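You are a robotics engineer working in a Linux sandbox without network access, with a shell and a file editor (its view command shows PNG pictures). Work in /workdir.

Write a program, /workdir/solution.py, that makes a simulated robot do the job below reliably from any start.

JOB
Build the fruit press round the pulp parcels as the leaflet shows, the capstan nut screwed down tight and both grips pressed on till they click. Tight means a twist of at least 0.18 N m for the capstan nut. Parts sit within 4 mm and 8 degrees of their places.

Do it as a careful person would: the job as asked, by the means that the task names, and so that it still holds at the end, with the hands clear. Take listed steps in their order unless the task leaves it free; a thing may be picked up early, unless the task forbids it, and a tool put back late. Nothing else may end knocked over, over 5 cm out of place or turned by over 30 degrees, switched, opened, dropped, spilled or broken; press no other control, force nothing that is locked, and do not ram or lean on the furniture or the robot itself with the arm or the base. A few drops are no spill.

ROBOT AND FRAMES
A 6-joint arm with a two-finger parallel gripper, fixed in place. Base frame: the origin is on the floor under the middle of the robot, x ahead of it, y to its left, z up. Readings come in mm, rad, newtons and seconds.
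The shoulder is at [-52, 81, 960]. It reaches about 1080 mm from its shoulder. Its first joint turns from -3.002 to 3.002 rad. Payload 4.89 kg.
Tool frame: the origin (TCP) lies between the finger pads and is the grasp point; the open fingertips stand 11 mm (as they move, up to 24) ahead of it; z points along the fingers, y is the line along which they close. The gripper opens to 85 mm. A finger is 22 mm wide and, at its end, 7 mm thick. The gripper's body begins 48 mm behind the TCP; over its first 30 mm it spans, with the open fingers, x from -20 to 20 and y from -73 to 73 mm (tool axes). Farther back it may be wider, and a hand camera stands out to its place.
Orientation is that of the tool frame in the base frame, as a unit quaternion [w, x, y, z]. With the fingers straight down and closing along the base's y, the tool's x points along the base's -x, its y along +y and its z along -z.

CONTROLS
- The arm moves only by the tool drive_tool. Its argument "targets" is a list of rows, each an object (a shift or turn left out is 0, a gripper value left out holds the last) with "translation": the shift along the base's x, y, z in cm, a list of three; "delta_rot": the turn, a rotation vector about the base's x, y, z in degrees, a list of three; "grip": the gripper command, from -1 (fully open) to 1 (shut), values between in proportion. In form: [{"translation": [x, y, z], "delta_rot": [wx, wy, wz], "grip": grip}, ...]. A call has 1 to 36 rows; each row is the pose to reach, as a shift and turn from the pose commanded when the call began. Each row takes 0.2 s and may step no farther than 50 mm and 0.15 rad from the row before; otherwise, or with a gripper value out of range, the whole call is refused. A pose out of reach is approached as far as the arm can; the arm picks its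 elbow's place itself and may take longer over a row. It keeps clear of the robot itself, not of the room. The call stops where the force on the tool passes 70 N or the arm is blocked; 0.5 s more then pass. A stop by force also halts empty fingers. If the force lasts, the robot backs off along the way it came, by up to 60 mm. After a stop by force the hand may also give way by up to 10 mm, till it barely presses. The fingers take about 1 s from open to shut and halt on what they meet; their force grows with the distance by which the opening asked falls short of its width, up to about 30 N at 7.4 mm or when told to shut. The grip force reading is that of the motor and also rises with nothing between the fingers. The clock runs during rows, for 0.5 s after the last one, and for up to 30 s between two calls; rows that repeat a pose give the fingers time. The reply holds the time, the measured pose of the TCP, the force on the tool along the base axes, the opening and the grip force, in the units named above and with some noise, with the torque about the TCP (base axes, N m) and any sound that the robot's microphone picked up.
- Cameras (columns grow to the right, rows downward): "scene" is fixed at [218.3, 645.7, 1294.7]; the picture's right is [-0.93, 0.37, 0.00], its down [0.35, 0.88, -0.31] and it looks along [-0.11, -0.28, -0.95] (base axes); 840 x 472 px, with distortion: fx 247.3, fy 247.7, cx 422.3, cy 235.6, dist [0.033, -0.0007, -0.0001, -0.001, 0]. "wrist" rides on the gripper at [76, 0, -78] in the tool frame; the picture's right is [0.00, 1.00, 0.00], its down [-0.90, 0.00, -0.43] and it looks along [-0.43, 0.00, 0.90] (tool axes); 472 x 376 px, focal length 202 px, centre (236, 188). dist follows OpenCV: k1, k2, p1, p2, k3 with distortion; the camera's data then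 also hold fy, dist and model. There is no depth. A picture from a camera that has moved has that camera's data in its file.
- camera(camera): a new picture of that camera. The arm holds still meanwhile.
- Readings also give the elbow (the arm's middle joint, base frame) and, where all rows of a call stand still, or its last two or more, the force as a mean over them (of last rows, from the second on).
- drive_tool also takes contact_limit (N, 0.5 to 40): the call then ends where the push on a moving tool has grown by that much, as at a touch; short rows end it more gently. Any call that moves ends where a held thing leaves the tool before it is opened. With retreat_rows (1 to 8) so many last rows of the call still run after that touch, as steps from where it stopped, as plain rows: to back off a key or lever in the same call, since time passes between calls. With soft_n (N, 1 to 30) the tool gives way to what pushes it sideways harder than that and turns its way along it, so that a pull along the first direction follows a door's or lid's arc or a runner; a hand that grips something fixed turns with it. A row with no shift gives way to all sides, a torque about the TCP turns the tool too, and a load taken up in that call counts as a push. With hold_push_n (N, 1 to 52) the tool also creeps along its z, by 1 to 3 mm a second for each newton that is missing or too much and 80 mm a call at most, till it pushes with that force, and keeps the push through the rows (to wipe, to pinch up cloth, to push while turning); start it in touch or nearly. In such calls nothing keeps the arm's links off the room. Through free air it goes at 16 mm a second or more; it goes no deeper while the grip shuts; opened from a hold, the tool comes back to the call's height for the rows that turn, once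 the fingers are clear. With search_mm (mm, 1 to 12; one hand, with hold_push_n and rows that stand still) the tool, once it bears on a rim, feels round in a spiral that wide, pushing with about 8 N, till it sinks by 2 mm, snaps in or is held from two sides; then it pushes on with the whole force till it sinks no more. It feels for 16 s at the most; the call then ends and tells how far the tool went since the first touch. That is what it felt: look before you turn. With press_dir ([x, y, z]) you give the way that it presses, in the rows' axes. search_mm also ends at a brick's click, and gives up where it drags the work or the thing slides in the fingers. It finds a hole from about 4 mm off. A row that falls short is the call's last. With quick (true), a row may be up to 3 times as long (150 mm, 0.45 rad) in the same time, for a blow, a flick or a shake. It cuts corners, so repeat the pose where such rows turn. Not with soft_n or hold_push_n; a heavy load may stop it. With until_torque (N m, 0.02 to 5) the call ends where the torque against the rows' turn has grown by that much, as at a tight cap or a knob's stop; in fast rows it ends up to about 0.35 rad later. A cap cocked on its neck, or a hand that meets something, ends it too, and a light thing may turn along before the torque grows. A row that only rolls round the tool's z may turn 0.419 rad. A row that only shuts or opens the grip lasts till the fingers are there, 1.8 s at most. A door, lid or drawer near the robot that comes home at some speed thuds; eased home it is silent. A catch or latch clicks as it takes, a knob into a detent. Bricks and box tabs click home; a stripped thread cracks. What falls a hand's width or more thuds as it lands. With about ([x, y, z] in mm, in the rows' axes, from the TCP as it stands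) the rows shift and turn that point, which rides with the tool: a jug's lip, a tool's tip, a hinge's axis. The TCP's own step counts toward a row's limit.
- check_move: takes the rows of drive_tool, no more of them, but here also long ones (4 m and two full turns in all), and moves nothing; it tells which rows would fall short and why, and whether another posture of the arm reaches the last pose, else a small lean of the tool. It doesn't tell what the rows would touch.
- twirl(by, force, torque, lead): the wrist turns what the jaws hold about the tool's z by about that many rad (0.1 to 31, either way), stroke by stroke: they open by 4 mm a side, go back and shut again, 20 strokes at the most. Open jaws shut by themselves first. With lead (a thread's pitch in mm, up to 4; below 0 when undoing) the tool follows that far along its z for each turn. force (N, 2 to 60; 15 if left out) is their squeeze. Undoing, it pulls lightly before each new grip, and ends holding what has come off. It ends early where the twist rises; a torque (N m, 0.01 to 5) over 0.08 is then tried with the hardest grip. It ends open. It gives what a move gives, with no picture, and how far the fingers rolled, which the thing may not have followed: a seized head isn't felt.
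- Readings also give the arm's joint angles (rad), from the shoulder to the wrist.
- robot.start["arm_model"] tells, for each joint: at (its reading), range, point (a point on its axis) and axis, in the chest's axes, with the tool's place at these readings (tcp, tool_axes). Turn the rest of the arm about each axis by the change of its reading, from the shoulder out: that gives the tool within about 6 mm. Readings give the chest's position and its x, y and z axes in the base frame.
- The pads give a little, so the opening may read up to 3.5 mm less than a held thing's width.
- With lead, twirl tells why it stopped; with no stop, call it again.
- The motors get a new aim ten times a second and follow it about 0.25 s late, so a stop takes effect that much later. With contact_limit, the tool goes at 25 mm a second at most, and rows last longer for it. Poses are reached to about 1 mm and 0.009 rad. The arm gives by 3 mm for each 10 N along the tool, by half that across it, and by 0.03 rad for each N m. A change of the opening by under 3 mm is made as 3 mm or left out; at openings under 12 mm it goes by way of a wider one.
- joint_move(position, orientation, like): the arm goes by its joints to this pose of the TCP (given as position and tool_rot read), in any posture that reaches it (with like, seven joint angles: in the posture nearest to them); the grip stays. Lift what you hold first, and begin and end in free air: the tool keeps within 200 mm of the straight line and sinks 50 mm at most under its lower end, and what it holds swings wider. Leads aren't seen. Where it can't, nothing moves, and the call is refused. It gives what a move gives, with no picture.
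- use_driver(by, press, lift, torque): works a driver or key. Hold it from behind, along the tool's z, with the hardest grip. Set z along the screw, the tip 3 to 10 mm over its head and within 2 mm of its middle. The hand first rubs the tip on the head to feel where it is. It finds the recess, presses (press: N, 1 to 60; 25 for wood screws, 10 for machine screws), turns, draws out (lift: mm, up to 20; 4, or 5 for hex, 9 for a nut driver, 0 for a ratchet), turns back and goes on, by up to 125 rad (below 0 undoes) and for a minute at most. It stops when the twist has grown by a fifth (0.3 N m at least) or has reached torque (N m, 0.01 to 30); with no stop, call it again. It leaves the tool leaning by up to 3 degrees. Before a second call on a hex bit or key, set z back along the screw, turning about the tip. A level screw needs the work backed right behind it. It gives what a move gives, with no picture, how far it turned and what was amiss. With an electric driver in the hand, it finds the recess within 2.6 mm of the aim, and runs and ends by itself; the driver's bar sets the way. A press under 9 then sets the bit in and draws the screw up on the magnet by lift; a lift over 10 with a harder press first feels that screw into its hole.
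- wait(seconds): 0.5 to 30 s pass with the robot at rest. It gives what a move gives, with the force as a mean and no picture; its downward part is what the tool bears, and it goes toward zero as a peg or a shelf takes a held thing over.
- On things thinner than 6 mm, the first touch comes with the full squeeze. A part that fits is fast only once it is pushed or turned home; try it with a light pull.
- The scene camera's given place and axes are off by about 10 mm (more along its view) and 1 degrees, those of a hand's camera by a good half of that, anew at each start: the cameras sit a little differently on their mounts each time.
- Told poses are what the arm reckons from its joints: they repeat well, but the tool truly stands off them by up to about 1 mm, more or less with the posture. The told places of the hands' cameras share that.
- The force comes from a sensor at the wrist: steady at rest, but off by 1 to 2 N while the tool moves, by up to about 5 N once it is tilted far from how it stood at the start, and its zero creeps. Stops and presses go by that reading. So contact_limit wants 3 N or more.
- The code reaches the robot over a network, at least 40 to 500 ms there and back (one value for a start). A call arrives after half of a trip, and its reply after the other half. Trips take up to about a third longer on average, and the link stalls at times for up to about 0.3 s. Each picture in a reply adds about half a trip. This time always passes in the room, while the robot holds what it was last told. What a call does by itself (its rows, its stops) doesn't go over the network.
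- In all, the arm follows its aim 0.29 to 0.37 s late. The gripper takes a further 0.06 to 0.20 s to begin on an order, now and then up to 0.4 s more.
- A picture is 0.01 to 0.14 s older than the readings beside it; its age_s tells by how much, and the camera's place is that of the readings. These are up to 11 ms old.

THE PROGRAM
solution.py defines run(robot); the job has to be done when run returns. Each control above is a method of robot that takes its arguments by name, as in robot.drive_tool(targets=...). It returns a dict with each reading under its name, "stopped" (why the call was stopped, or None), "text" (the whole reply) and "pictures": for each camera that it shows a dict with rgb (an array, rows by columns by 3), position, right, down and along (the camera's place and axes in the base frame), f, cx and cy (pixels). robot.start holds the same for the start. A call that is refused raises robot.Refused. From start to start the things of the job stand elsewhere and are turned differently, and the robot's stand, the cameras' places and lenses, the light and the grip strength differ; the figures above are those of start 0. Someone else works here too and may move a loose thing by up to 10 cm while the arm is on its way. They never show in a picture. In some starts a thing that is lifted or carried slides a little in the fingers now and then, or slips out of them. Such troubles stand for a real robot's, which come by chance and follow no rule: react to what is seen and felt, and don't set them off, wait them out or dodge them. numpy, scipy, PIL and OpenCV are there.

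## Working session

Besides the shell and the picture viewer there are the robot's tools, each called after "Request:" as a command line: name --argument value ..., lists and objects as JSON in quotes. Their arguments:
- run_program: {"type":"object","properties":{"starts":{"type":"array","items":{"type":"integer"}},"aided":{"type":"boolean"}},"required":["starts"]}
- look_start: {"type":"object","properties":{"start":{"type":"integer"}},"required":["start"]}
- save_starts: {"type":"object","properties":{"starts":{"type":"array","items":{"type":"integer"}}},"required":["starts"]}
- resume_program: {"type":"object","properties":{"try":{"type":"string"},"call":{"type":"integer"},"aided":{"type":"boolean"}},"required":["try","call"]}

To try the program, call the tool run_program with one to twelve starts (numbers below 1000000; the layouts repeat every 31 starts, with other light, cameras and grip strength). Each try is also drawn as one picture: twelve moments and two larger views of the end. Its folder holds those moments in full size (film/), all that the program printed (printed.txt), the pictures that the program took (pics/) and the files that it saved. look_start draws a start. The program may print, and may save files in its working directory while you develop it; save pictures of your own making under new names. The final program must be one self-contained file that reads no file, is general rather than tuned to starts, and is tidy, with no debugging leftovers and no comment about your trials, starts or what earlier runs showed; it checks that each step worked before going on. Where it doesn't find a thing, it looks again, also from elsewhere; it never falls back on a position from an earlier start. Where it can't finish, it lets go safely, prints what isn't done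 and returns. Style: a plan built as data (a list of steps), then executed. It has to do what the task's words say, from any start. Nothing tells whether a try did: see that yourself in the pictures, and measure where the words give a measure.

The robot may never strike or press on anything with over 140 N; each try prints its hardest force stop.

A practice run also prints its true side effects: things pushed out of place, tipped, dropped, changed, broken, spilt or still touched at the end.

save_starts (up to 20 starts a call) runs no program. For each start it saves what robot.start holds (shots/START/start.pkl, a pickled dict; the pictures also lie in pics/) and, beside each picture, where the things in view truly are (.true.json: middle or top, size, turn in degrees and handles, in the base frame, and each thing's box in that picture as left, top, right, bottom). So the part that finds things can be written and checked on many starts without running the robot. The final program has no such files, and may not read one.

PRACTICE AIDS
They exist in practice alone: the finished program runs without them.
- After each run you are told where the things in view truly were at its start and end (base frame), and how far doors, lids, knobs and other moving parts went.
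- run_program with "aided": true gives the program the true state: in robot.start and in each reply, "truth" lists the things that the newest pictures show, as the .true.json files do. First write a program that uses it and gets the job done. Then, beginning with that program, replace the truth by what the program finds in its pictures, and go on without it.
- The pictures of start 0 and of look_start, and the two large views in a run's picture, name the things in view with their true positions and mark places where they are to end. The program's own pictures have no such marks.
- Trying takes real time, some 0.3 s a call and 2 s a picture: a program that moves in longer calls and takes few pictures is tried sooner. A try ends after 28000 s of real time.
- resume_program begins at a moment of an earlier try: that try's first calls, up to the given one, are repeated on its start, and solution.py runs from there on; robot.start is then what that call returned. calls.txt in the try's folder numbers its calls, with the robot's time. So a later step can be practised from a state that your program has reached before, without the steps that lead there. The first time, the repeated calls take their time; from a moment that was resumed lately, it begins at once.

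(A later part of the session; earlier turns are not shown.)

```bash
cd /workdir && cat src/a_*.py src/b_*.py
```

```text
"""Builds the fruit press: finds the parts with the wrist camera and fits them in the leaflet's order."""
import itertools
import re
from collections import namedtuple
from functools import cached_property, lru_cache

import cv2
import numpy as np
from numpy.linalg import inv as inverse
from scipy.spatial import ConvexHull, cKDTree
from scipy.spatial.transform import Rotation

# ---------------------------------------------------------------- poses (4 x 4, mm and rad)

DEG = np.pi / 180
AHEAD, LEFT, UP = np.eye(3)


def shift(x=0.0, y=0.0, z=0.0):
    pose = np.eye(4)
    pose[:3, 3] = x, y, z
    return pose


def turn(x=0.0, y=0.0, z=0.0):
    pose = np.eye(4)
    pose[:3, :3] = cv2.Rodrigues(np.array([x, y, z], float))[0]
    return pose


def twist(six):
    return shift(*six[:3]) @ turn(*six[3:6])


def apply(pose, points):
    return np.asarray(points, float) @ pose[:3, :3].T + pose[:3, 3]


def rotvec(pose):
    return Rotation.from_matrix(pose[:3, :3]).as_rotvec()


def heading(pose):
    return np.arctan2(pose[1, 0], pose[0, 0])


def wrap(angle):
    return (angle + np.pi) % (2 * np.pi) - np.pi


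def norm(vector):
    return np.linalg.norm(vector, axis=-1)


def unit(vector):
    return vector / np.maximum(norm(vector), 1e-9)[..., None]


def about(point, change):
    """A change of pose made about a point."""
    return shift(*point) @ change @ shift(*-np.asarray(point))


def levelling(direction):
    """The least turn that makes this direction point up."""
    axis = np.cross(direction, UP)
    return turn(*unit(axis + (1e-8, 0, 0)) * np.arctan2(norm(axis), direction[2]))


def directions(count):
    """Directions spread evenly all round."""
    z, angle = 1 - (2 * np.arange(count) + 1) / count, np.arange(count) * np.pi * (3 - np.sqrt(5))
    return np.c_[np.sqrt(1 - z * z) * np.cos(angle), np.sqrt(1 - z * z) * np.sin(angle), z]


def gap(a, b):
    """Level distance between the origins of two poses."""
    return norm(a[:2, 3] - b[:2, 3])


def near(a, b, distance, angle):
    """Whether two poses differ by less than this distance and this angle."""
    return norm(a[:3, 3] - b[:3, 3]) < distance and (a[:3, :3] * b[:3, :3]).sum() > 1 + 2 * np.cos(angle)


def mean_pose(poses):
    changes = inverse(poses[0]) @ np.array(poses)
    return poses[0] @ twist(np.mean([[*change[:3, 3], *rotvec(change)] for change in changes], 0))


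# ---------------------------------------------------------------- shapes made of convex solids

def box(x0, x1, y0, y1, z0, z1):
    return np.array(list(itertools.product((x0, x1), (y0, y1), (z0, z1))), float)


def arc(radius, start=0.0, end=360.0, count=37):
    angles = np.linspace(start, end, count) * DEG
    return radius * np.c_[np.cos(angles), np.sin(angles)]


def prism(outline, *heights):
    return np.array([(x, y, z) for z in heights for x, y in outline], float)


def lathe(profile, x=0.0, y=0.0, count=37):
    return np.vstack([prism(arc(r, count=count)[:-1] + (x, y), z) for r, z in profile])


def ring(radius, z, x=0.0, y=0.0):
    return prism(arc(radius, count=int(np.clip(2 * radius, 13, 73))) + (x, y), z)


def spun(solid, degrees):
    return apply(turn(z=degrees * DEG), solid)


def faces_of(solid):
    faces = ConvexHull(solid).equations
    return faces[np.unique(faces.round(4), axis=0, return_index=True)[1]]


def depth_outside(solids_faces, points):
    """About how far each point lies outside the nearest of the convex solids; below 0 inside."""
    return np.min([(points @ faces[:, :-1].T + faces[:, -1]).max(1) for faces in solids_faces], 0)


class Shape:
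    """Convex solids; hollow ones hide nothing, unseen ones only take up room; lines lie on top faces, bands on sides."""

    def __init__(self, solids, hollow=(), lines=(), bands=(), unseen=(), crease=28.0, step=2.0):
        self.solids, self.filled = list(solids) + list(hollow), list(solids) + list(unseen)
        self.faces = [faces_of(solid) for solid in solids]
        self.corners = np.vstack(self.solids + list(lines) + list(bands))
        edges, first = [], 0
        for solid in self.solids:
            hull = ConvexHull(solid)
            for one, others in enumerate(hull.neighbors):
                for other in others[others > one]:
                    left, right = hull.equations[one, :3], hull.equations[other, :3]
                    if left @ right < 0.9999:
                        ends = np.intersect1d(hull.simplices[one], hull.simplices[other])
                        edges.append((*(ends + first), *left, *right, left @ right < np.cos(crease * DEG)))
            first += len(solid)
        for number, line in enumerate([*lines, *bands]):
            facing = [UP if number < len(lines) else np.cross(run, UP) for run in np.diff(line, axis=0)]
            edges += [(first + i, first + i + 1, *normal, *normal, True) for i, normal in enumerate(facing)]
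            first += len(line)
        edges = np.array(edges)
        ends = edges[:, :2].astype(int)
        lengths = norm(self.corners[ends[:, 1]] - self.corners[ends[:, 0]])
        counts = np.maximum(1, np.round(lengths / step)).astype(int)
        self.share = np.concatenate([(np.arange(n) + 0.5) / n for n in counts])[:, None]
        self.ends, edges = np.repeat(ends, counts, 0), np.repeat(edges, counts, 0)
        start, end = self.corners[self.ends[:, 0]], self.corners[self.ends[:, 1]]
        self.points = start + self.share * (end - start)
        self.tangents = (end - start) / norm(end - start)[:, None]
        self.left, self.right, self.sharp = edges[:, 2:5], edges[:, 5:8], edges[:, 8] > 0
        self.middle = (self.corners.min(0) + self.corners.max(0)) / 2
        self.radius = norm(self.corners - self.middle).max()

    @cached_property
    def skin(self):
        """Points spread over the whole surface."""
        cell = 3.0 if self.radius < 200 else 12.0
        points = [self.points]
        for solid in self.filled:
            for triangle in solid[ConvexHull(solid).simplices]:
                count = int(norm(triangle - np.roll(triangle, 1, 0)).max() / cell) + 1
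                points.append(np.array([(i, j, count - i - j) for i in range(count + 1)
                                        for j in range(count + 1 - i)]) @ triangle / count)
        points = np.vstack(points)
        return points[np.unique(np.round(points / cell), axis=0, return_index=True)[1]]

    @cached_property
    def hull(self):
        return self.corners[ConvexHull(self.corners).vertices]

    @cached_property
    def centre_of_mass(self):
        grid = np.random.default_rng(0).uniform(self.corners.min(0), self.corners.max(0), (20000, 3))
        return grid[depth_outside(self.faces, grid) < 0].mean(0)

    def settle(self, ups):
        """For each direction that points up when the shape is let go on a table, the one that does at rest."""
        corners = self.hull - self.centre_of_mass
        for step in np.r_[np.full(500, 1.0), np.linspace(1, 0, 60)] * DEG:
            lever = corners[(ups @ corners.T).argmin(1)]
            ups = unit(ups + step * unit(lever - (lever * ups).sum(1, keepdims=True) * ups))
        return ups

    def edges_facing(self, eye):
        """Indices of the edge points that lie on a crease or on the outline, seen from the eye."""
        rays = eye - self.points
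        left, right = (rays * self.left).sum(1) > 0, (rays * self.right).sum(1) > 0
        return np.flatnonzero((left != right) | (self.sharp & left))

    def hides(self, eye, points, swell):
        """Which points the solids, swollen by so many mm, hide from the eye."""
        hidden = np.zeros(len(points), bool)
        rays = points - eye
        along = np.clip(rays @ (self.middle - eye) / (rays * rays).sum(1), 0, 1)
        near = np.flatnonzero(norm(eye + along[:, None] * rays - self.middle) < self.radius + 3)
        for faces in self.faces if len(near) else ():
            start = points[near] @ faces[:, :3].T + faces[:, 3] - swell
            slope = faces[:, :3] @ eye + faces[:, 3] - swell - start
            cross = -start / np.where(np.abs(slope) < 1e-9, 1e-9, slope)
            enter = np.where(slope < 0, cross, 0).max(1).clip(0)
            leave = np.where(slope >= 0, cross, 1).min(1)
            hidden[near] |= enter < leave
        return hidden


def hand_solids(opening):
    """The gripper's pads and links at this opening, then its body and camera, in the tool frame."""
    side = opening / 2
    reach = np.sqrt(57.5 ** 2 - (side - 5.7) ** 2)
    swing = np.arctan2(37, 44) - np.arctan2(side - 5.7, reach)
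    tip, joint = reach - 33.2, np.array([side + 7.5, reach - 77.5])
    outer = joint + (18, -6.5)
    knuckle = np.array([30.6, -83.5]) + turn(z=swing)[:2, :2] @ (31.5, -3.7)

    def link(half_width, *pivots):
        return [(x, *(pivot + rim)) for x in (-half_width, half_width)
                for pivot in pivots for rim in arc(6.5, 0, 315, 8)]

    pad = [(x, side + y, tip + z) for x in (-11, 11) for y, z in ((0, 0), (7, 0), (13, -30), (13, -38), (0, -38))]
    finger = [pad, link(13.5, joint, outer), link(19.5, joint, np.array([13.2, -77.5])),
              link(13.5, outer, knuckle), link(8, knuckle, np.array([30.6, -83.5]))]
    camera = [(x, y, z) for y in (-15, 15) for x, z in ((68, -93), (93, -81), (105, -106), (80, -118))]
    stalk = [(x, y, z) for y in (-7, 7) for x, z in ((30, -136), (30, -122), (80, -100), (80, -114))]
    body = [np.vstack([box(-16, 16, -22, 22, -50, -48), box(-16, 16, -41, 41, -92, -76)]),
            lathe([(39, -290), (39, -98), (30, -88)], count=13), box(-57, -30, -19, 19, -126, -83), camera, stalk]
    fingers = [np.array(part) * (1, sign, 1) for part in finger for sign in (1, -1)]
    return fingers + [np.array(part, float) for part in body]


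# ---------------------------------------------------------------- the parts, each in its own frame

FLOOR, SPINDLE_TOP = 56.0, 212.0
EYE_X, EYE_Y, EYE_TOP, STAVE = 83.7, 11.6, 80.0, 25.0
PIN_X, ARM_TOP, PIN_TOP = 55.5, 10.2, 25.0
PRONG = 29.0


def pan_shape():
    lug = [(x, y, z) for y in (-7, 7) for x, z in ((70.8, FLOOR), (79.2, FLOOR), (79.2, 64.2), (74.2, 64.2))]
    rib = [(x, y, z) for x in (61.2, 72.3) for y, z in ((-1.3, FLOOR), (1.3, FLOOR), (0, 64.7))]
    spout = [(side * x, -y, z) for side in (1, -1)
             for x, y, z in ((16.7, 97, 65), (13.7, 97, 54), (11.1, 127, 56.2), (9.1, 127, 48))]
    spindle = lathe([(6.9, FLOOR), (6.9, 208), (4.5, SPINDLE_TOP)], count=25)
    leg = np.vstack([lathe([(7, 10)], 98, 0, 9), lathe([(8, 52)], 78, 0, 9)])
    feet = [spun(solid, 45 + 90 * k) for solid in (lathe([(13, 0), (8, 12)], 98, 0, 9), leg) for k in range(4)]
    return Shape([spindle, np.array(spout)] + [spun(lug, 45 + 90 * k) for k in range(4)] + [spun(rib, 0), spun(rib, 180)],
                 hollow=[lathe([(94, 52.8), (98.4, 67.1)], count=73)], lines=[ring(94.3, 67.1)],
                 unseen=feet + [lathe([(94, 52), (94, FLOOR)])])


def washer_shape(radius, thickness, hub, height):
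    return Shape([lathe([(radius, 0), (radius, thickness)], count=49), lathe([(hub, thickness), (hub, height)])],
                 lines=[ring(7.8, height)], step=1.5)


def parcel_shape():
    def outline(inset):
        start = np.arcsin((19.6 + inset) / (55.5 - inset)) / DEG
        bow = arc(55.5 - inset, start, 180 - start, 21)
        return np.vstack([bow, [(bow[-1, 0] + 3.6, 14.5 + inset), (bow[0, 0] - 3.6, 14.5 + inset)]]) - (0, 35)
    layers = ((3.7, 0), (1.1, 1.8), (0, 6.1))
    return Shape([np.vstack([prism(outline(inset), z, 58 - z) for inset, z in layers])], crease=80)


def half_shape():
    def stave(k):
        start, end = 90 + STAVE * k - 10.75 - 1.6 * (k == -3), 90 + STAVE * k + 10.75 + 1.6 * (k == 3)
        return prism(np.vstack([arc(69.3, start, end, 5), arc(60.6, end, start, 2)]) - (0, 40), 0, 84.8)
    eyes = [lathe([(8.5, 56.1), (8.5, EYE_TOP)], x, EYE_Y - 40, 25) for x in (EYE_X, -EYE_X)]
    return Shape([stave(k) for k in range(-3, 4)] + eyes,
                 lines=[ring(5.7, EYE_TOP, x, EYE_Y - 40) for x in (EYE_X, -EYE_X)],
                 bands=[prism(arc(71.05, 2.55, 177.45, 29) - (0, 40), z) for z in (14.65, 28.4, 61.85, 74.65)])


def board_shape():
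    def tooth(*section):
        return np.array([(x, y, z) for y in (-8.1, 8.1) for x, z in section], float)
    outer = tooth((38.6, 29.2), (39.7, 35), (42.3, 35), (42.3, 29.2))
    return Shape([prism(arc(58, 1.5, 178.5, 25) - (0, 29.5), 0, 11.5), box(-42.3, 42.3, -8.1, 8.1, 11.5, 29.2),
                  tooth((-9.1, 29.2), (-8.8, 35), (8.8, 35), (9.1, 29.2)), outer, outer * (-1, 1, 1)])


def nut_shape():
    ends = [lathe([(radius, low), (radius, high)], x, 0, 21) for x in (PIN_X, -PIN_X)
            for radius, low, high in ((10.8, 0, ARM_TOP), (3.2, ARM_TOP, PIN_TOP))]
    return Shape([lathe([(14.7, 0), (14.7, 28)]), box(-PIN_X, PIN_X, -6.9, 6.9, 0.1, ARM_TOP - 0.1)] + ends,
                 lines=[ring(7.5, 28)], step=1.5)


def staple_shape():
    prongs = [lathe([(1.2, 0), (2.4, 2.5), (2.4, PRONG)], x, 0, 17) for x in (EYE_Y, -EYE_Y)]
    return Shape([box(-17.3, 17.3, -3.6, 3.6, PRONG, 50)] + prongs, step=1.0)


SHAPES = {
    "pan": pan_shape(),
    "disc": washer_shape(58.5, 3.5, 12.4, 36),
    "parcel": parcel_shape(),
    "half": half_shape(),
    "staple": staple_shape(),
    "holder": Shape([box(-30, 30, -35, 35, 0, 20)]),
    "board": board_shape(),
    "block": Shape([box(-45.8, 45.8, -11.85, 11.85, 0.2, 23.7)]),
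    "plate": washer_shape(42, 5.9, 15.9, 18),
    "nut": nut_shape(),
    "grip": Shape([lathe([(9.6, 0), (10.55, 14), (11.7, 30.5), (11.4, 36), (9.55, 41.3)], count=25)], crease=40, step=1.0),
}
SHAPES["bowl"] = Shape(SHAPES["pan"].solids[:1], hollow=SHAPES["pan"].solids[-1:], lines=[ring(94.3, 67.1)])
RACK_SEATS = [shift(0, y, 4) for y in (20, -20)]
SHAPES["rack"] = Shape(SHAPES["holder"].solids + [apply(seat, SHAPES["staple"].solids[0]) for seat in RACK_SEATS])
SHAPES["leaflet"] = Shape([np.array([(x, y, z) for y in (-217, 217) for x, z in ((0, 0), (147, 273), (190, 0))], float)], step=9)

# How many times a part looks the same in a turn about its z axis; round ones count as ROUND.
ROUND = 24
SYMMETRY = {"disc": ROUND, "plate": ROUND, "grip": ROUND, "block": 2, "staple": 2, "nut": 2, "rack": 2, "holder": 2}
# How a part lies on the table where it does not stand on its base.
LYING = {"grip": shift(0, 21, 9.6) @ turn(x=86.1 * DEG)}
# Turns that put another face up and still leave a part the same.
FLIPS = {"parcel": [about((0, 0, 29), turn(y=np.pi))],
         "block": [about((0, 0, 11.95), turn(x=k * np.pi / 2)) for k in (1, 2, 3)]}
# Changes of pose that leave a part's outline much the same.
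LOOKALIKES = {"half": [shift(y=-40) @ turn(z=side * STAVE * DEG) @ shift(y=40) for side in (1, -1)],
              "grip": [inverse(LYING["grip"]) @ turn(z=np.pi) @ LYING["grip"]]}
# Colours as (mean, spread) of log red/green, log green/blue and log red, all relative to the table top.
RED = ((0.95, 0.06, -0.15), (0.33, 0.08, 0.5))
PINE = ((0.26, 0.43, 0.0), (0.07, 0.11, 0.28))
BRASS = ((0.32, 1.1, 0.0), (0.14, 0.3, 0.35))
IRON = ((0.05, -0.03, -1.25), (0.07, 0.09, 0.36))
COLOURS = {
    "pan": [RED],
    "nut": [RED],
    "parcel": [((0.14, 0.21, 0.05), (0.045, 0.055, 0.22))],
    "half": [((0.37, 0.5, -0.3), (0.07, 0.12, 0.38)), ((0.15, 0.12, -1.25), (0.12, 0.18, 0.25))],
    "board": [PINE],
    "holder": [PINE],
    "rack": [PINE, BRASS],
    "staple": [BRASS],
    "block": [((0.42, 0.32, -0.6), (0.075, 0.09, 0.36))],
    "plate": [IRON],
    "grip": [((0.46, 0.38, 0.0), (0.12, 0.17, 0.2))],
    "leaflet": [((0.45, 0.2, -0.3), (0.17, 0.17, 0.6)), ((0.2, 0.2, -0.1), (0.05, 0.1, 0.5))],
}


def coloured(kind):
    """The solids that have the part's colour: all but the pan's spindle and the staple's prongs."""
    return SHAPES[kind].solids[{"pan": slice(1, None), "staple": slice(1)}.get(kind, slice(None))]


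def lying(kind):
    return LYING.get(kind, np.eye(4))


def alike(kind, pose):
    """The poses, turned about its z axis, in which the part looks just the same."""
    count = SYMMETRY.get(kind, 1)
    return [pose @ turn(z=2 * np.pi * k / count) for k in range(count)]


def tidiest(kind, pose):
    """Of the poses in which the part looks just the same, the one nearest to how it is laid out."""
    poses = alike(kind, pose) if kind in LYING else [pose] + [pose @ flip for flip in FLIPS.get(kind, ())]
    return max(poses, key=lambda same: same[2, :3] @ lying(kind)[2, :3])


@lru_cache(maxsize=None)
def rests_of(kind):
    """The directions in a part that point up when it rests on a table, on one side or another."""
    rests = [lying(kind)[2, :3]]
    for up in SHAPES[kind].settle(directions(150)):
        if (np.array(rests) @ up).max() < np.cos(12 * DEG):
            rests.append(up)
    return np.array(rests)
```

```bash
cd /workdir && cat src/c_*.py src/d_*.py
```

```text
# ---------------------------------------------------------------- fitting shapes to pictures

class View:
    """A wrist picture with the told place of its camera and the state of the hand."""

    def __init__(self, picture, tool, opening):
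        self.rgb = np.ascontiguousarray(picture["rgb"])
        self.focal, self.centre = picture["f"], np.array([picture["cx"], picture["cy"]]) - 0.5
        self.told = shift(*picture["position"])
        axes = np.c_[picture["right"], picture["down"], picture["along"]]
        self.told[:3, :3] = Rotation.from_matrix(axes).as_matrix()
        self.camera, self.tool, self.opening = self.told, tool, opening
        self.hand = Shape(hand_solids(opening)[:10], step=50)
        mix = np.array([[0.3, 0.5, 0.2], [0.8, -0.8, 0], [0, 0.6, -0.6]], np.float32)
        self.tones = self.rgb.astype(np.float32) @ mix.T
        self.maps = {}

    def project(self, points, camera=None):
        local = apply(inverse(self.camera if camera is None else camera), points)
        return local[..., :2] / np.maximum(local[..., 2:], 1.0) * self.focal + self.centre

    def inside(self, pixels, margin=3):
        return ((pixels > margin) & (pixels < np.array(self.rgb.shape[1::-1]) - 1 - margin)).all(-1)

    def on_level(self, pixels, z):
        """Where the rays through these pixels meet the level plane at height z."""
        flat = (np.asarray(pixels, float) - self.centre) / self.focal
        rays = np.concatenate([flat, np.ones_like(flat[..., :1])], -1) @ self.camera[:3, :3].T
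        return self.camera[:3, 3] + rays * (z - self.camera[2, 3]) / np.minimum(rays[..., 2:], -1e-3)

    def visible(self, shape, pose, others=()):
        """Indices of the shape's edge points that this picture should show."""
        eye = self.camera[:3, 3]
        index = shape.edges_facing(apply(inverse(pose), eye))
        index = index[self.inside(self.project(apply(pose, shape.points[index])))]
        screens = [(shape, pose, -0.15), (self.hand, self.tool, 1.2)] + [(*other, 0.3) for other in others]
        for screen, place, swell in screens:
            points = apply(inverse(place) @ pose, shape.points[index])
            index = index[~screen.hides(apply(inverse(place), eye), points, swell)]
        return index

    def find_edges(self, points, tangents, reach):
        """Looks across each expected edge; gives the best edge's pixel, the normal and the edge's contrast."""
        pixels = self.project(points)
        along = self.project(points + 0.5 * tangents) - pixels
        foreshortened = norm(along) < 0.1 * self.focal / norm(points - self.camera[:3, 3])
        along /= norm(along)[:, None] + 1e-9
        normals = along[:, ::-1] * (1, -1)
        offsets = np.arange(-np.ceil(reach) - 1.5, np.ceil(reach) + 1.6, 0.5)
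        grid = pixels[:, None] + offsets[:, None] * normals[:, None]
        profile = sum(cv2.remap(self.tones, (grid + side * along[:, None]).astype(np.float32), None,
                                cv2.INTER_CUBIC, borderMode=cv2.BORDER_REPLICATE) for side in (-1, 0, 1)) / 3
        slope = norm(profile[:, 2:] - profile[:, :-2])
        before, here, after = slope[:, :-2], slope[:, 1:-1], slope[:, 2:]
        offsets = offsets[2:-2]
        merit = np.where((here >= before) & (here > after), np.sqrt(here), 0) * np.exp(-(offsets / reach) ** 2)
        best = (np.arange(len(points)), merit.argmax(1))
        bend = np.minimum(before[best] - 2 * here[best] + after[best], -1e-6)
        offset = offsets[best[1]] + np.clip(0.25 * (before[best] - after[best]) / bend, -0.5, 0.5)
        contrast = np.where((merit[best] > 0) & ~foreshortened, here[best], 0)
        return pixels + offset[:, None] * normals, normals, contrast


def fit_edges(scene, spread, reaches):
    """Finds the numbers x, each expected within its spread of 0, that lay the shapes on the pictures' edges.

    scene(x) lists (view, camera pose, shape, shape's pose, other shapes that may hide it).
    Gives x, the share of the expected edge points that were found and their count.
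    """
    spread = np.asarray(spread, float)
    x, agreement, count = np.zeros(len(spread)), 0.0, 0
    for reach in reaches:
        found = []
        for view, camera, shape, pose, others in scene(x):
            view.camera = camera
            index = view.visible(shape, pose, others)
            found.append((index, *view.find_edges(apply(pose, shape.points[index]),
                                                  shape.tangents[index] @ pose[:3, :3].T, reach))
                         if len(index) else (index, np.zeros((0, 2)), np.zeros((0, 2)), np.zeros(0)))
        contrast = np.concatenate([entry[3] for entry in found])
        count = len(contrast)
        if count < 12:
            return x, 0.0, count
        trust = contrast ** 2 / (contrast ** 2 + 8.0 ** 2)

        def misses(values):
            return np.concatenate([((view.project(apply(pose, shape.points[index]), camera) - pixels) * normals).sum(1)
                                   for (view, camera, shape, pose, _), (index, pixels, normals, _)
                                   in zip(scene(values), found)])

        miss = misses(x)
        slopes = np.array([(misses(x + 1e-3 * step) - miss) * 1e3 for step in np.diag(spread)]).T
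        change, scale = np.zeros(len(x)), max(0.35, 0.25 * reach)
        for _ in range(6):
            weight = trust / (1 + ((miss + slopes @ change) / scale) ** 2) / (3 * scale) ** 2
            normal = slopes.T @ (slopes * weight[:, None]) + np.eye(len(x))
            change = -np.linalg.solve(normal, slopes.T @ (weight * miss) + x / spread)
        x = x + change * spread
        agreement = np.mean(trust * (np.abs(miss + slopes @ change) < 0.7))
    return x, agreement, count


# ---------------------------------------------------------------- finding parts in pictures

class Thing:
    """Something on the table or on the press, with the pose it is believed to have and the place it was fitted to."""

    def __init__(self, kind, pose, score=1.0):
        self.kind, self.pose, self.score = kind, pose, score
        self.shape, self.place = SHAPES[kind], np.eye(4)

    @property
    def middle(self):
        return apply(self.pose, self.shape.middle)

    @property
    def top(self):
        return apply(self.pose, self.shape.hull)[:, 2].max()

    @property
    def bottom(self):
        return apply(self.pose, self.shape.hull)[:, 2].min()

    @property
    def lean(self):
        """How far the part is tipped from the way it is laid out."""
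        return np.arccos(min(1.0, self.pose[2, :3] @ lying(self.kind)[2, :3]))


def screens(things):
    return [(thing.shape, thing.pose) for thing in things]


def nudged(pose, dx, dy, dz, yaw, roll=0.0, pitch=0.0):
    moved = turn(roll, pitch, yaw) @ pose
    moved[:3, 3] = pose[:3, 3] + (dx, dy, dz)
    return moved


def silhouette(view, solids, pose, corner=(0, 0), size=None):
    mask = np.zeros(view.rgb.shape[:2] if size is None else (size, size), np.float32)
    for solid in solids:
        outline = np.clip(view.project(apply(pose, solid)) - corner, -4000, 4000)
        cv2.fillConvexPoly(mask, cv2.convexHull((outline * 8).astype(np.int32)), 1.0, cv2.LINE_8, 3)
    return mask


def fringe(mask, width):
    return cv2.dilate(mask, cv2.getStructuringElement(cv2.MORPH_ELLIPSE, (2 * width + 1,) * 2)) - mask


def table_tint(view):
    """The commonest nearly grey tint in the picture, as log red/green and log green/blue."""
    logs = np.log(view.rgb[:230].reshape(-1, 3) + 4.0)
    tints = -np.diff(logs[(logs[:, 1] > 4.3) & (logs.max(1) < 5.5)])
    counts, bins, _ = np.histogram2d(*tints.T, bins=50, range=[(-0.25, 0.25)] * 2)
    peak = np.unravel_index(cv2.GaussianBlur(counts, None, 1.5).argmax(), counts.shape)
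    return bins[list(peak)] + 0.005


class Finder:
    """Finds parts that rest on the table, by colour, outline and edges."""

    def __init__(self, table, tint):
        self.table, self.tint, self.top = table, tint, faces_of(arc(2000))

    def likeness(self, view, kind):
        """How much each pixel looks like the part, from 0 to 1, and NaN where the hand is in the way."""
        if kind not in view.maps:
            logs = np.log(view.rgb.astype(np.float32) + 4)
            tint = -np.diff(logs) - self.tint.astype(np.float32)
            free = cv2.dilate(silhouette(view, hand_solids(view.opening)[:11], view.tool), np.ones((5, 5))) == 0
            grey = free & (np.abs(tint).max(-1) < 0.06) & (logs[..., 1] > 4.2)
            light = logs[..., 0] - (np.median(logs[..., 0][grey]) if grey.any() else 5.1)
            if kind == "table":
                like = (np.abs(tint).max(-1) < 0.11) & (light > -1.0)
            elif kind == "disc":
                dots = cv2.morphologyEx(light, cv2.MORPH_BLACKHAT, np.ones((7, 7)))
                plain = (np.abs(cv2.blur(tint, (5, 5)) - (0.04, 0.01)).max(-1) < 0.09) & (cv2.blur(light, (7, 7)) > -0.6)
                like = np.clip(cv2.blur(cv2.dilate(dots, np.ones((7, 7))) * plain, (5, 5)) * 4 - 0.25, 0, 1)
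            else:
                colour = np.dstack([tint, light])
                like = np.max([1 / (1 + ((((colour - mean) / spread) ** 2).sum(-1) / 6) ** 3)
                               for mean, spread in COLOURS[kind]], 0)
            view.maps[kind] = np.where(free, like, np.nan).astype(np.float32)
        return view.maps[kind]

    def at_points(self, views, kind, points):
        """The likeness at a grid of points in the room, averaged over the pictures that show them."""
        values = np.array([cv2.remap(self.likeness(view, kind), view.project(points).astype(np.float32), None,
                                     cv2.INTER_NEAREST, borderValue=np.nan) for view in views])
        return np.nansum(values, 0) / (np.isfinite(values).sum(0) + 0.3)

    def grid(self, centre, span, height, cell=3.0):
        steps = np.arange(-span, span, cell)
        x, y = np.meshgrid(centre[0] + steps, centre[1] + steps)
        return np.dstack([x, y, np.full_like(x, self.table + height)])

    def resting(self, kind, point, yaw):
        return shift(point[0], point[1], self.table) @ turn(z=yaw) @ lying(kind)

    def find_top(self, views, centre):
        """Outlines the table top, so that the floor is not taken for a part."""
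        points = self.grid(centre, 900, 0, 6.0)
        bare = cv2.morphologyEx((self.at_points(views, "table", points) > 0.6).astype(np.uint8), cv2.MORPH_OPEN, np.ones((5, 5)))
        _, labels, stats, _ = cv2.connectedComponentsWithStats(bare)
        if len(stats) > 1:
            outline = points[labels == 1 + stats[1:, cv2.CC_STAT_AREA].argmax(), :2].astype(np.float32)
            self.top = faces_of(cv2.approxPolyDP(cv2.convexHull(outline), 6, True)[:, 0])

    def likely_spots(self, views, kind, centre, span, count, heights=None):
        """The places where a patch of the part's colour and size stands out."""
        extent = np.ptp(apply(lying(kind), SHAPES[kind].corners), axis=0)
        size = 0.11 * np.sqrt(extent[0] * extent[1])
        points, patch = 0.0, -np.inf
        for height in heights or [{"pan": FLOOR, "disc": 3}.get(kind, 0.6 * extent[2])]:
            level = self.grid(centre, span, height)
            over_top = depth_outside([self.top], level[..., :2].reshape(-1, 2)).reshape(level.shape[:2]) < 0
            like = (self.at_points(views, kind, level) * over_top).astype(np.float32)
            blob = cv2.GaussianBlur(like, None, size) - cv2.GaussianBlur(like, None, 2.2 * size)
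            points, patch = np.where((blob > patch)[..., None], level, points), np.maximum(blob, patch)
        peaks = (patch >= cv2.dilate(patch, np.ones((int(3 * size),) * 2))) & (patch > 0.05)
        peaks &= norm(points[..., :2] - SHOULDER[:2]) < FARTHEST
        return points[peaks][np.argsort(-patch[peaks])][:count]

    def shown(self, view, kind, point):
        """The share of the point's surroundings that the picture shows."""
        around = np.asarray(point) + prism(arc(0.7 * SHAPES[kind].radius, count=13), 0)[None]
        return np.isfinite(cv2.remap(self.likeness(view, kind), view.project(around).astype(np.float32), None,
                                     cv2.INTER_NEAREST, borderValue=np.nan)).mean()

    def best_views(self, views, kind, point, least=0.6):
        """The pictures that show the surroundings of the point, the clearest first."""
        ranked = []
        for view in views:
            ray = view.camera[:3, 3] - point
            shown = self.shown(view, kind, point)
            if shown > least:
                ranked.append((shown ** 3 * ray[2] / (ray @ ray), view))
        return [view for _, view in sorted(ranked, key=lambda entry: -entry[0])]

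    def sweep(self, view, kind, point):
        """Slides and turns the part's outline over the picture near the point; gives the best distinct poses."""
        shape = SHAPES[kind]
        scale = view.focal / norm(view.camera[:3, 3] - point)
        centre = view.project(point).round()
        half, play = int(1.5 * shape.radius * scale) + 8, int((8 + 0.4 * min(shape.radius, 100)) * scale) + 2
        patch = cv2.warpAffine(self.likeness(view, kind), np.c_[np.eye(2), half + play - centre], (2 * (half + play) + 1,) * 2,
                               flags=cv2.INTER_NEAREST, borderValue=np.nan)
        patch = np.nan_to_num(patch, nan=0.3)
        repeats = 1 if kind in LYING else SYMMETRY.get(kind, 1)
        tries = []
        for yaw in np.arange(0, 2 * np.pi / repeats, 10 * DEG if repeats < ROUND else 7):
            pose = self.resting(kind, point, yaw)
            mask = silhouette(view, coloured(kind), pose, centre - half, 2 * half + 1)
            rim = fringe(mask, max(2, int(7 * scale)))
            match = cv2.matchTemplate(patch, mask / (mask.sum() + 1) - rim / (rim.sum() + 1), cv2.TM_CCORR)
            _, score, _, spot = cv2.minMaxLoc(match)
            moved = view.on_level([centre, centre + spot - play], point[2])
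            tries.append((score, shift(*moved[1] - moved[0]) @ pose))
        scores = np.array([score for score, _ in tries])
        peaks = np.flatnonzero((scores >= np.roll(scores, 1)) & (scores >= np.roll(scores, -1))
                               & (scores > max(0.25, scores.max() - 0.12)))
        return [tries[i][1] for i in sorted(peaks, key=lambda i: -scores[i])[:3]]

    def contrast(self, view, kind, pose):
        """How much more the inside of the part's outline looks like it than the fringe outside does."""
        like, mask = self.likeness(view, kind), silhouette(view, coloured(kind), pose)
        inner, outer = (like[(area > 0) & np.isfinite(like)] for area in (mask, fringe(mask, 4)))
        return inner.mean() - outer.mean() if len(inner) and len(outer) else 0.0

    def rated(self, views, kind, pose):
        """The part that fits the pictures near this pose, scored by its edges and its colour."""
        fitted, agreement, _ = refine(views, kind, pose, (8, 8, 0.7, 0.15), (6, 4, 3, 2, 1.5))
        if agreement < 0.6 and SHAPES[kind].radius > 50:
            fitted, agreement, _ = max((fitted, agreement, 0), refine(views, kind, pose, (14, 14, 0.7, 0.2), (15, 12, 9, 6, 3, 1.5)),
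                                       key=lambda fit: fit[1])
        contrast = np.mean([self.contrast(view, kind, fitted) for view in views])
        return Thing(kind, fitted, agreement + 0.5 * contrast if agreement > 0.3 and contrast > 0.2 else 0.0)

    def best_fit(self, views, kind, poses):
        """The best scoring part near one of these poses or near a pose that looks like it."""
        best = max((self.rated(views, kind, pose) for pose in poses), key=lambda thing: thing.score)
        for _ in range(3 if best.score else 0):
            rivals = [self.rated(views, kind, best.pose @ change) for change in LOOKALIKES.get(kind, ())]
            rival = max([best] + rivals, key=lambda thing: thing.score)
            if rival is best:
                break
            best = rival
        return best

    def find(self, views, kind, centre, span, count=9):
        """Everything within the span of the centre that may be such a part, the likeliest first."""
        found = []
        for spot in self.likely_spots(views, kind, centre, span, count):
            chosen = self.best_views(views, kind, spot)[:3]
            poses = self.sweep(chosen[0], kind, spot) if chosen else []
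            if poses:
                found.append(self.best_fit(chosen, kind, poses))
        return sorted((thing for thing in found if thing.score > 0.55), key=lambda thing: -thing.score)

    def blank_out(self, view, kind, things):
        """Leaves the known things that have the part's colour out of the picture."""
        like = self.likeness(view, kind)
        for thing in things:
            mask = (silhouette(view, thing.shape.solids, thing.pose) > 0) & np.isfinite(like)
            if mask.any() and like[mask].mean() > 0.2:
                like[cv2.dilate(mask.astype(np.uint8), np.ones((5, 5))) > 0] = np.nan

    def match_outlines(self, view, kind, point, attitudes):
        """Slides the part's outline in each attitude over the picture; gives the scores and the rays to the best places."""
        shape, solids, half, play = SHAPES[kind], coloured(kind), 30, 14
        zoom = 22 * norm(view.camera[:3, 3] - point) / (view.focal * shape.radius)
        centre = view.project(point)
        like = cv2.GaussianBlur(np.nan_to_num(self.likeness(view, kind), nan=0.3), None, 0.4 / zoom)
        patch = cv2.warpAffine(like, np.c_[zoom * np.eye(2), half + play - zoom * centre], (2 * (half + play) + 1,) * 2, borderValue=0.3)
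        corners = (np.vstack(solids) - shape.middle) @ attitudes[:, :3, :3].transpose(0, 2, 1) + point
        outlines = (8 * np.clip(half + zoom * (view.project(corners) - centre), -500, 500)).astype(np.int32)
        splits, scores, pixels = np.cumsum([len(solid) for solid in solids])[:-1], [], []
        for outline in outlines:
            mask = np.zeros((2 * half + 1,) * 2, np.float32)
            for piece in np.split(outline, splits):
                cv2.fillConvexPoly(mask, cv2.convexHull(piece), 1.0, cv2.LINE_8, 3)
            rim = fringe(mask, 3)
            _, score, _, spot = cv2.minMaxLoc(cv2.matchTemplate(patch, mask / (mask.sum() + 1) - rim / (rim.sum() + 1), cv2.TM_CCORR))
            scores.append(score)
            pixels.append(centre + (np.array(spot) - play) / zoom)
        return np.array(scores), unit(view.on_level(pixels, 0.0) - view.camera[:3, 3])

    def tumbled_poses(self, views, kind, point):
        """Poses near the point, any side up, in which the part's outline matches the pictures; the best first."""
        shape, rests = SHAPES[kind], rests_of(kind)
        ups = np.vstack([rests, directions(60)])
        if SYMMETRY.get(kind) == ROUND:
            ups = ups[np.unique(np.round(np.arccos(ups[:, 2]) / (10 * DEG)), return_index=True)[1]]
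        attitudes = np.array([turn(z=yaw * DEG) @ levelling(up) for up in ups for yaw in range(0, 360, 15)])
        scores, rays = map(np.array, zip(*(self.match_outlines(view, kind, point, attitudes) for view in views)))
        eyes = np.array([view.camera[:3, 3] for view in views])[:, None, :, None]
        across = np.eye(3) - rays[..., None] * rays[..., None, :]
        middles = np.linalg.solve(across.sum(0) + 1e-3 * np.eye(3), (across @ eyes).sum(0) + 1e-3 * point[:, None])
        scores = scores.mean(0) - 0.5 * norm((across @ (middles - eyes))[..., 0]).mean(0) / shape.radius
        poses = []
        for index in np.argsort(-scores)[:150]:
            pose = tidiest(kind, shift(*middles[index, :, 0]) @ attitudes[index] @ shift(*-shape.middle))
            pose = raised(pose, max(0, self.table - apply(pose, shape.hull)[:, 2].min()))
            same = alike(kind, pose)
            if scores[index] > 0.15 and not any(near(one, other, np.inf, 20 * DEG) for one in same for other in poses[:12]):
                poses.append(pose)
        return poses[:12]

    def rated_freely(self, views, kind, pose, known, spread=(6, 6, 6, 0.2, 0.2, 0.2), reaches=(8, 6, 4, 3, 2, 1.5)):
        """The part that fits the pictures near this pose, free to tip, scored by its edges and its colour."""
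        shape = SHAPES[kind]
        middle = apply(pose, shape.middle)
        others = screens(thing for thing in known if norm(thing.middle - middle) < thing.shape.radius + shape.radius + 50)

        def scene(x):
            return [(view, view.camera, shape, about(middle, twist(x)) @ pose, others) for view in views]
        x, agreement, _ = fit_edges(scene, spread, reaches)
        pose = about(middle, twist(x)) @ pose
        contrast = np.mean([self.contrast(view, kind, pose) for view in views])
        sunk = max(0, self.table - 2 - apply(pose, shape.hull)[:, 2].min())
        return Thing(kind, pose, agreement + 0.5 * contrast - 0.03 * sunk if contrast > 0.15 else 0.0)

    def find_fallen(self, views, kind, centre, span, known):
        """The likeliest such part round the centre, whichever way it lies and whatever it lies on."""
        for view in views:
            self.blank_out(view, kind, known)
        found = [Thing(kind, np.eye(4), 0.0)]
        for spot in self.likely_spots(views, kind, centre, span, 4, (6, 20, 40, 65, 95, 125, 150, 175, 200)):
            chosen = self.best_views(views, kind, spot, 0.2)[:3]
            if len(chosen) > 1 and max(thing.score for thing in found) < 0.95:
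                found += [self.rated_freely(chosen, kind, pose, known) for pose in self.tumbled_poses(chosen, kind, spot)]
        best = max(found, key=lambda thing: thing.score)
        for _ in range(3 if best.score else 0):
            rivals = [self.rated_freely(views, kind, best.pose @ change, known) for change in LOOKALIKES.get(kind, ())]
            best = max([best] + rivals, key=lambda thing: thing.score)
        best.pose = tidiest(kind, best.pose)
        if best.score and best.lean < 12 * DEG:
            level = about(best.middle, levelling(best.pose[:3, :3] @ lying(kind)[2, :3])) @ best.pose
            level = self.rated_freely(views, kind, level, known, (3, 3, 3, 1e-6, 1e-6, 0.1), (4, 3, 2, 1.5))
            best = level if level.score > best.score - 0.08 else best
        if best.bottom < self.table + 2.5:
            best.pose = raised(best.pose, self.table - best.bottom)
        return best

    def find_leaflet(self, views, pan):
        """The leaflet's stand behind the pan, told by its three rows of four drawings."""
        out = bearing(pan[:3, 3])
        centre = pan[:3, 3] + 250 * np.array([np.cos(out), np.sin(out), 0])
        rows = [(back, cv2.GaussianBlur(self.at_points(views, "leaflet", self.grid(centre, 600, height, 6.0)), None, 1.5))
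                for back, height in ((22, 41), (64, 119), (105, 195))]
        best = (0.2, None)
        for yaw in out + np.arange(-60, 61, 3) * DEG:
            total = np.zeros((100, 100))
            for back, like in rows:
                for side in range(-4, 5):
                    x, y = 50 + np.round(turn(z=yaw)[:2, :2] @ (back, 52.5 * side) / 6).astype(int)
                    total += like[y:y + 100, x:x + 100] * (1 / 12 if side % 2 else -1 / 15)
            if total.max() > best[0]:
                y, x = np.unravel_index(total.argmax(), total.shape)
                best = (total.max(), self.resting("leaflet", centre + (6 * x - 300, 6 * y - 300, 0), yaw))
        return None if best[1] is None else Thing("leaflet", best[1], best[0])


def refine(views, kind, pose, spread, reaches, others=()):
    """Shifts a part and turns it (with four spreads, about the upright only) until its edges fit the pictures."""
    def scene(x):
        return [(view, view.camera, SHAPES[kind], nudged(pose, *x), others) for view in views]
    x, agreement, count = fit_edges(scene, spread, reaches)
    return nudged(pose, *x), agreement, count


def overlap(one, other):
    """Whether two things would take up the same room."""
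    if norm(one.middle - other.middle) > one.shape.radius + other.shape.radius:
        return False
    return any((depth_outside(a.shape.faces, apply(inverse(a.pose) @ b.pose, b.shape.skin[::3])) < -1.5).mean() > 0.03
               for a, b in ((one, other), (other, one))) or norm(one.middle - other.middle) < 12


def choose(candidates, wanted, known):
    """Picks the best candidates, as many of each kind as are wanted, that leave room for each other."""
    chosen = []
    for thing in sorted(candidates, key=lambda thing: -thing.score):
        if (sum(other.kind == thing.kind for other in chosen) < wanted.count(thing.kind)
                and not any(overlap(thing, other) for other in known + chosen)):
            chosen.append(thing)
    return chosen
```

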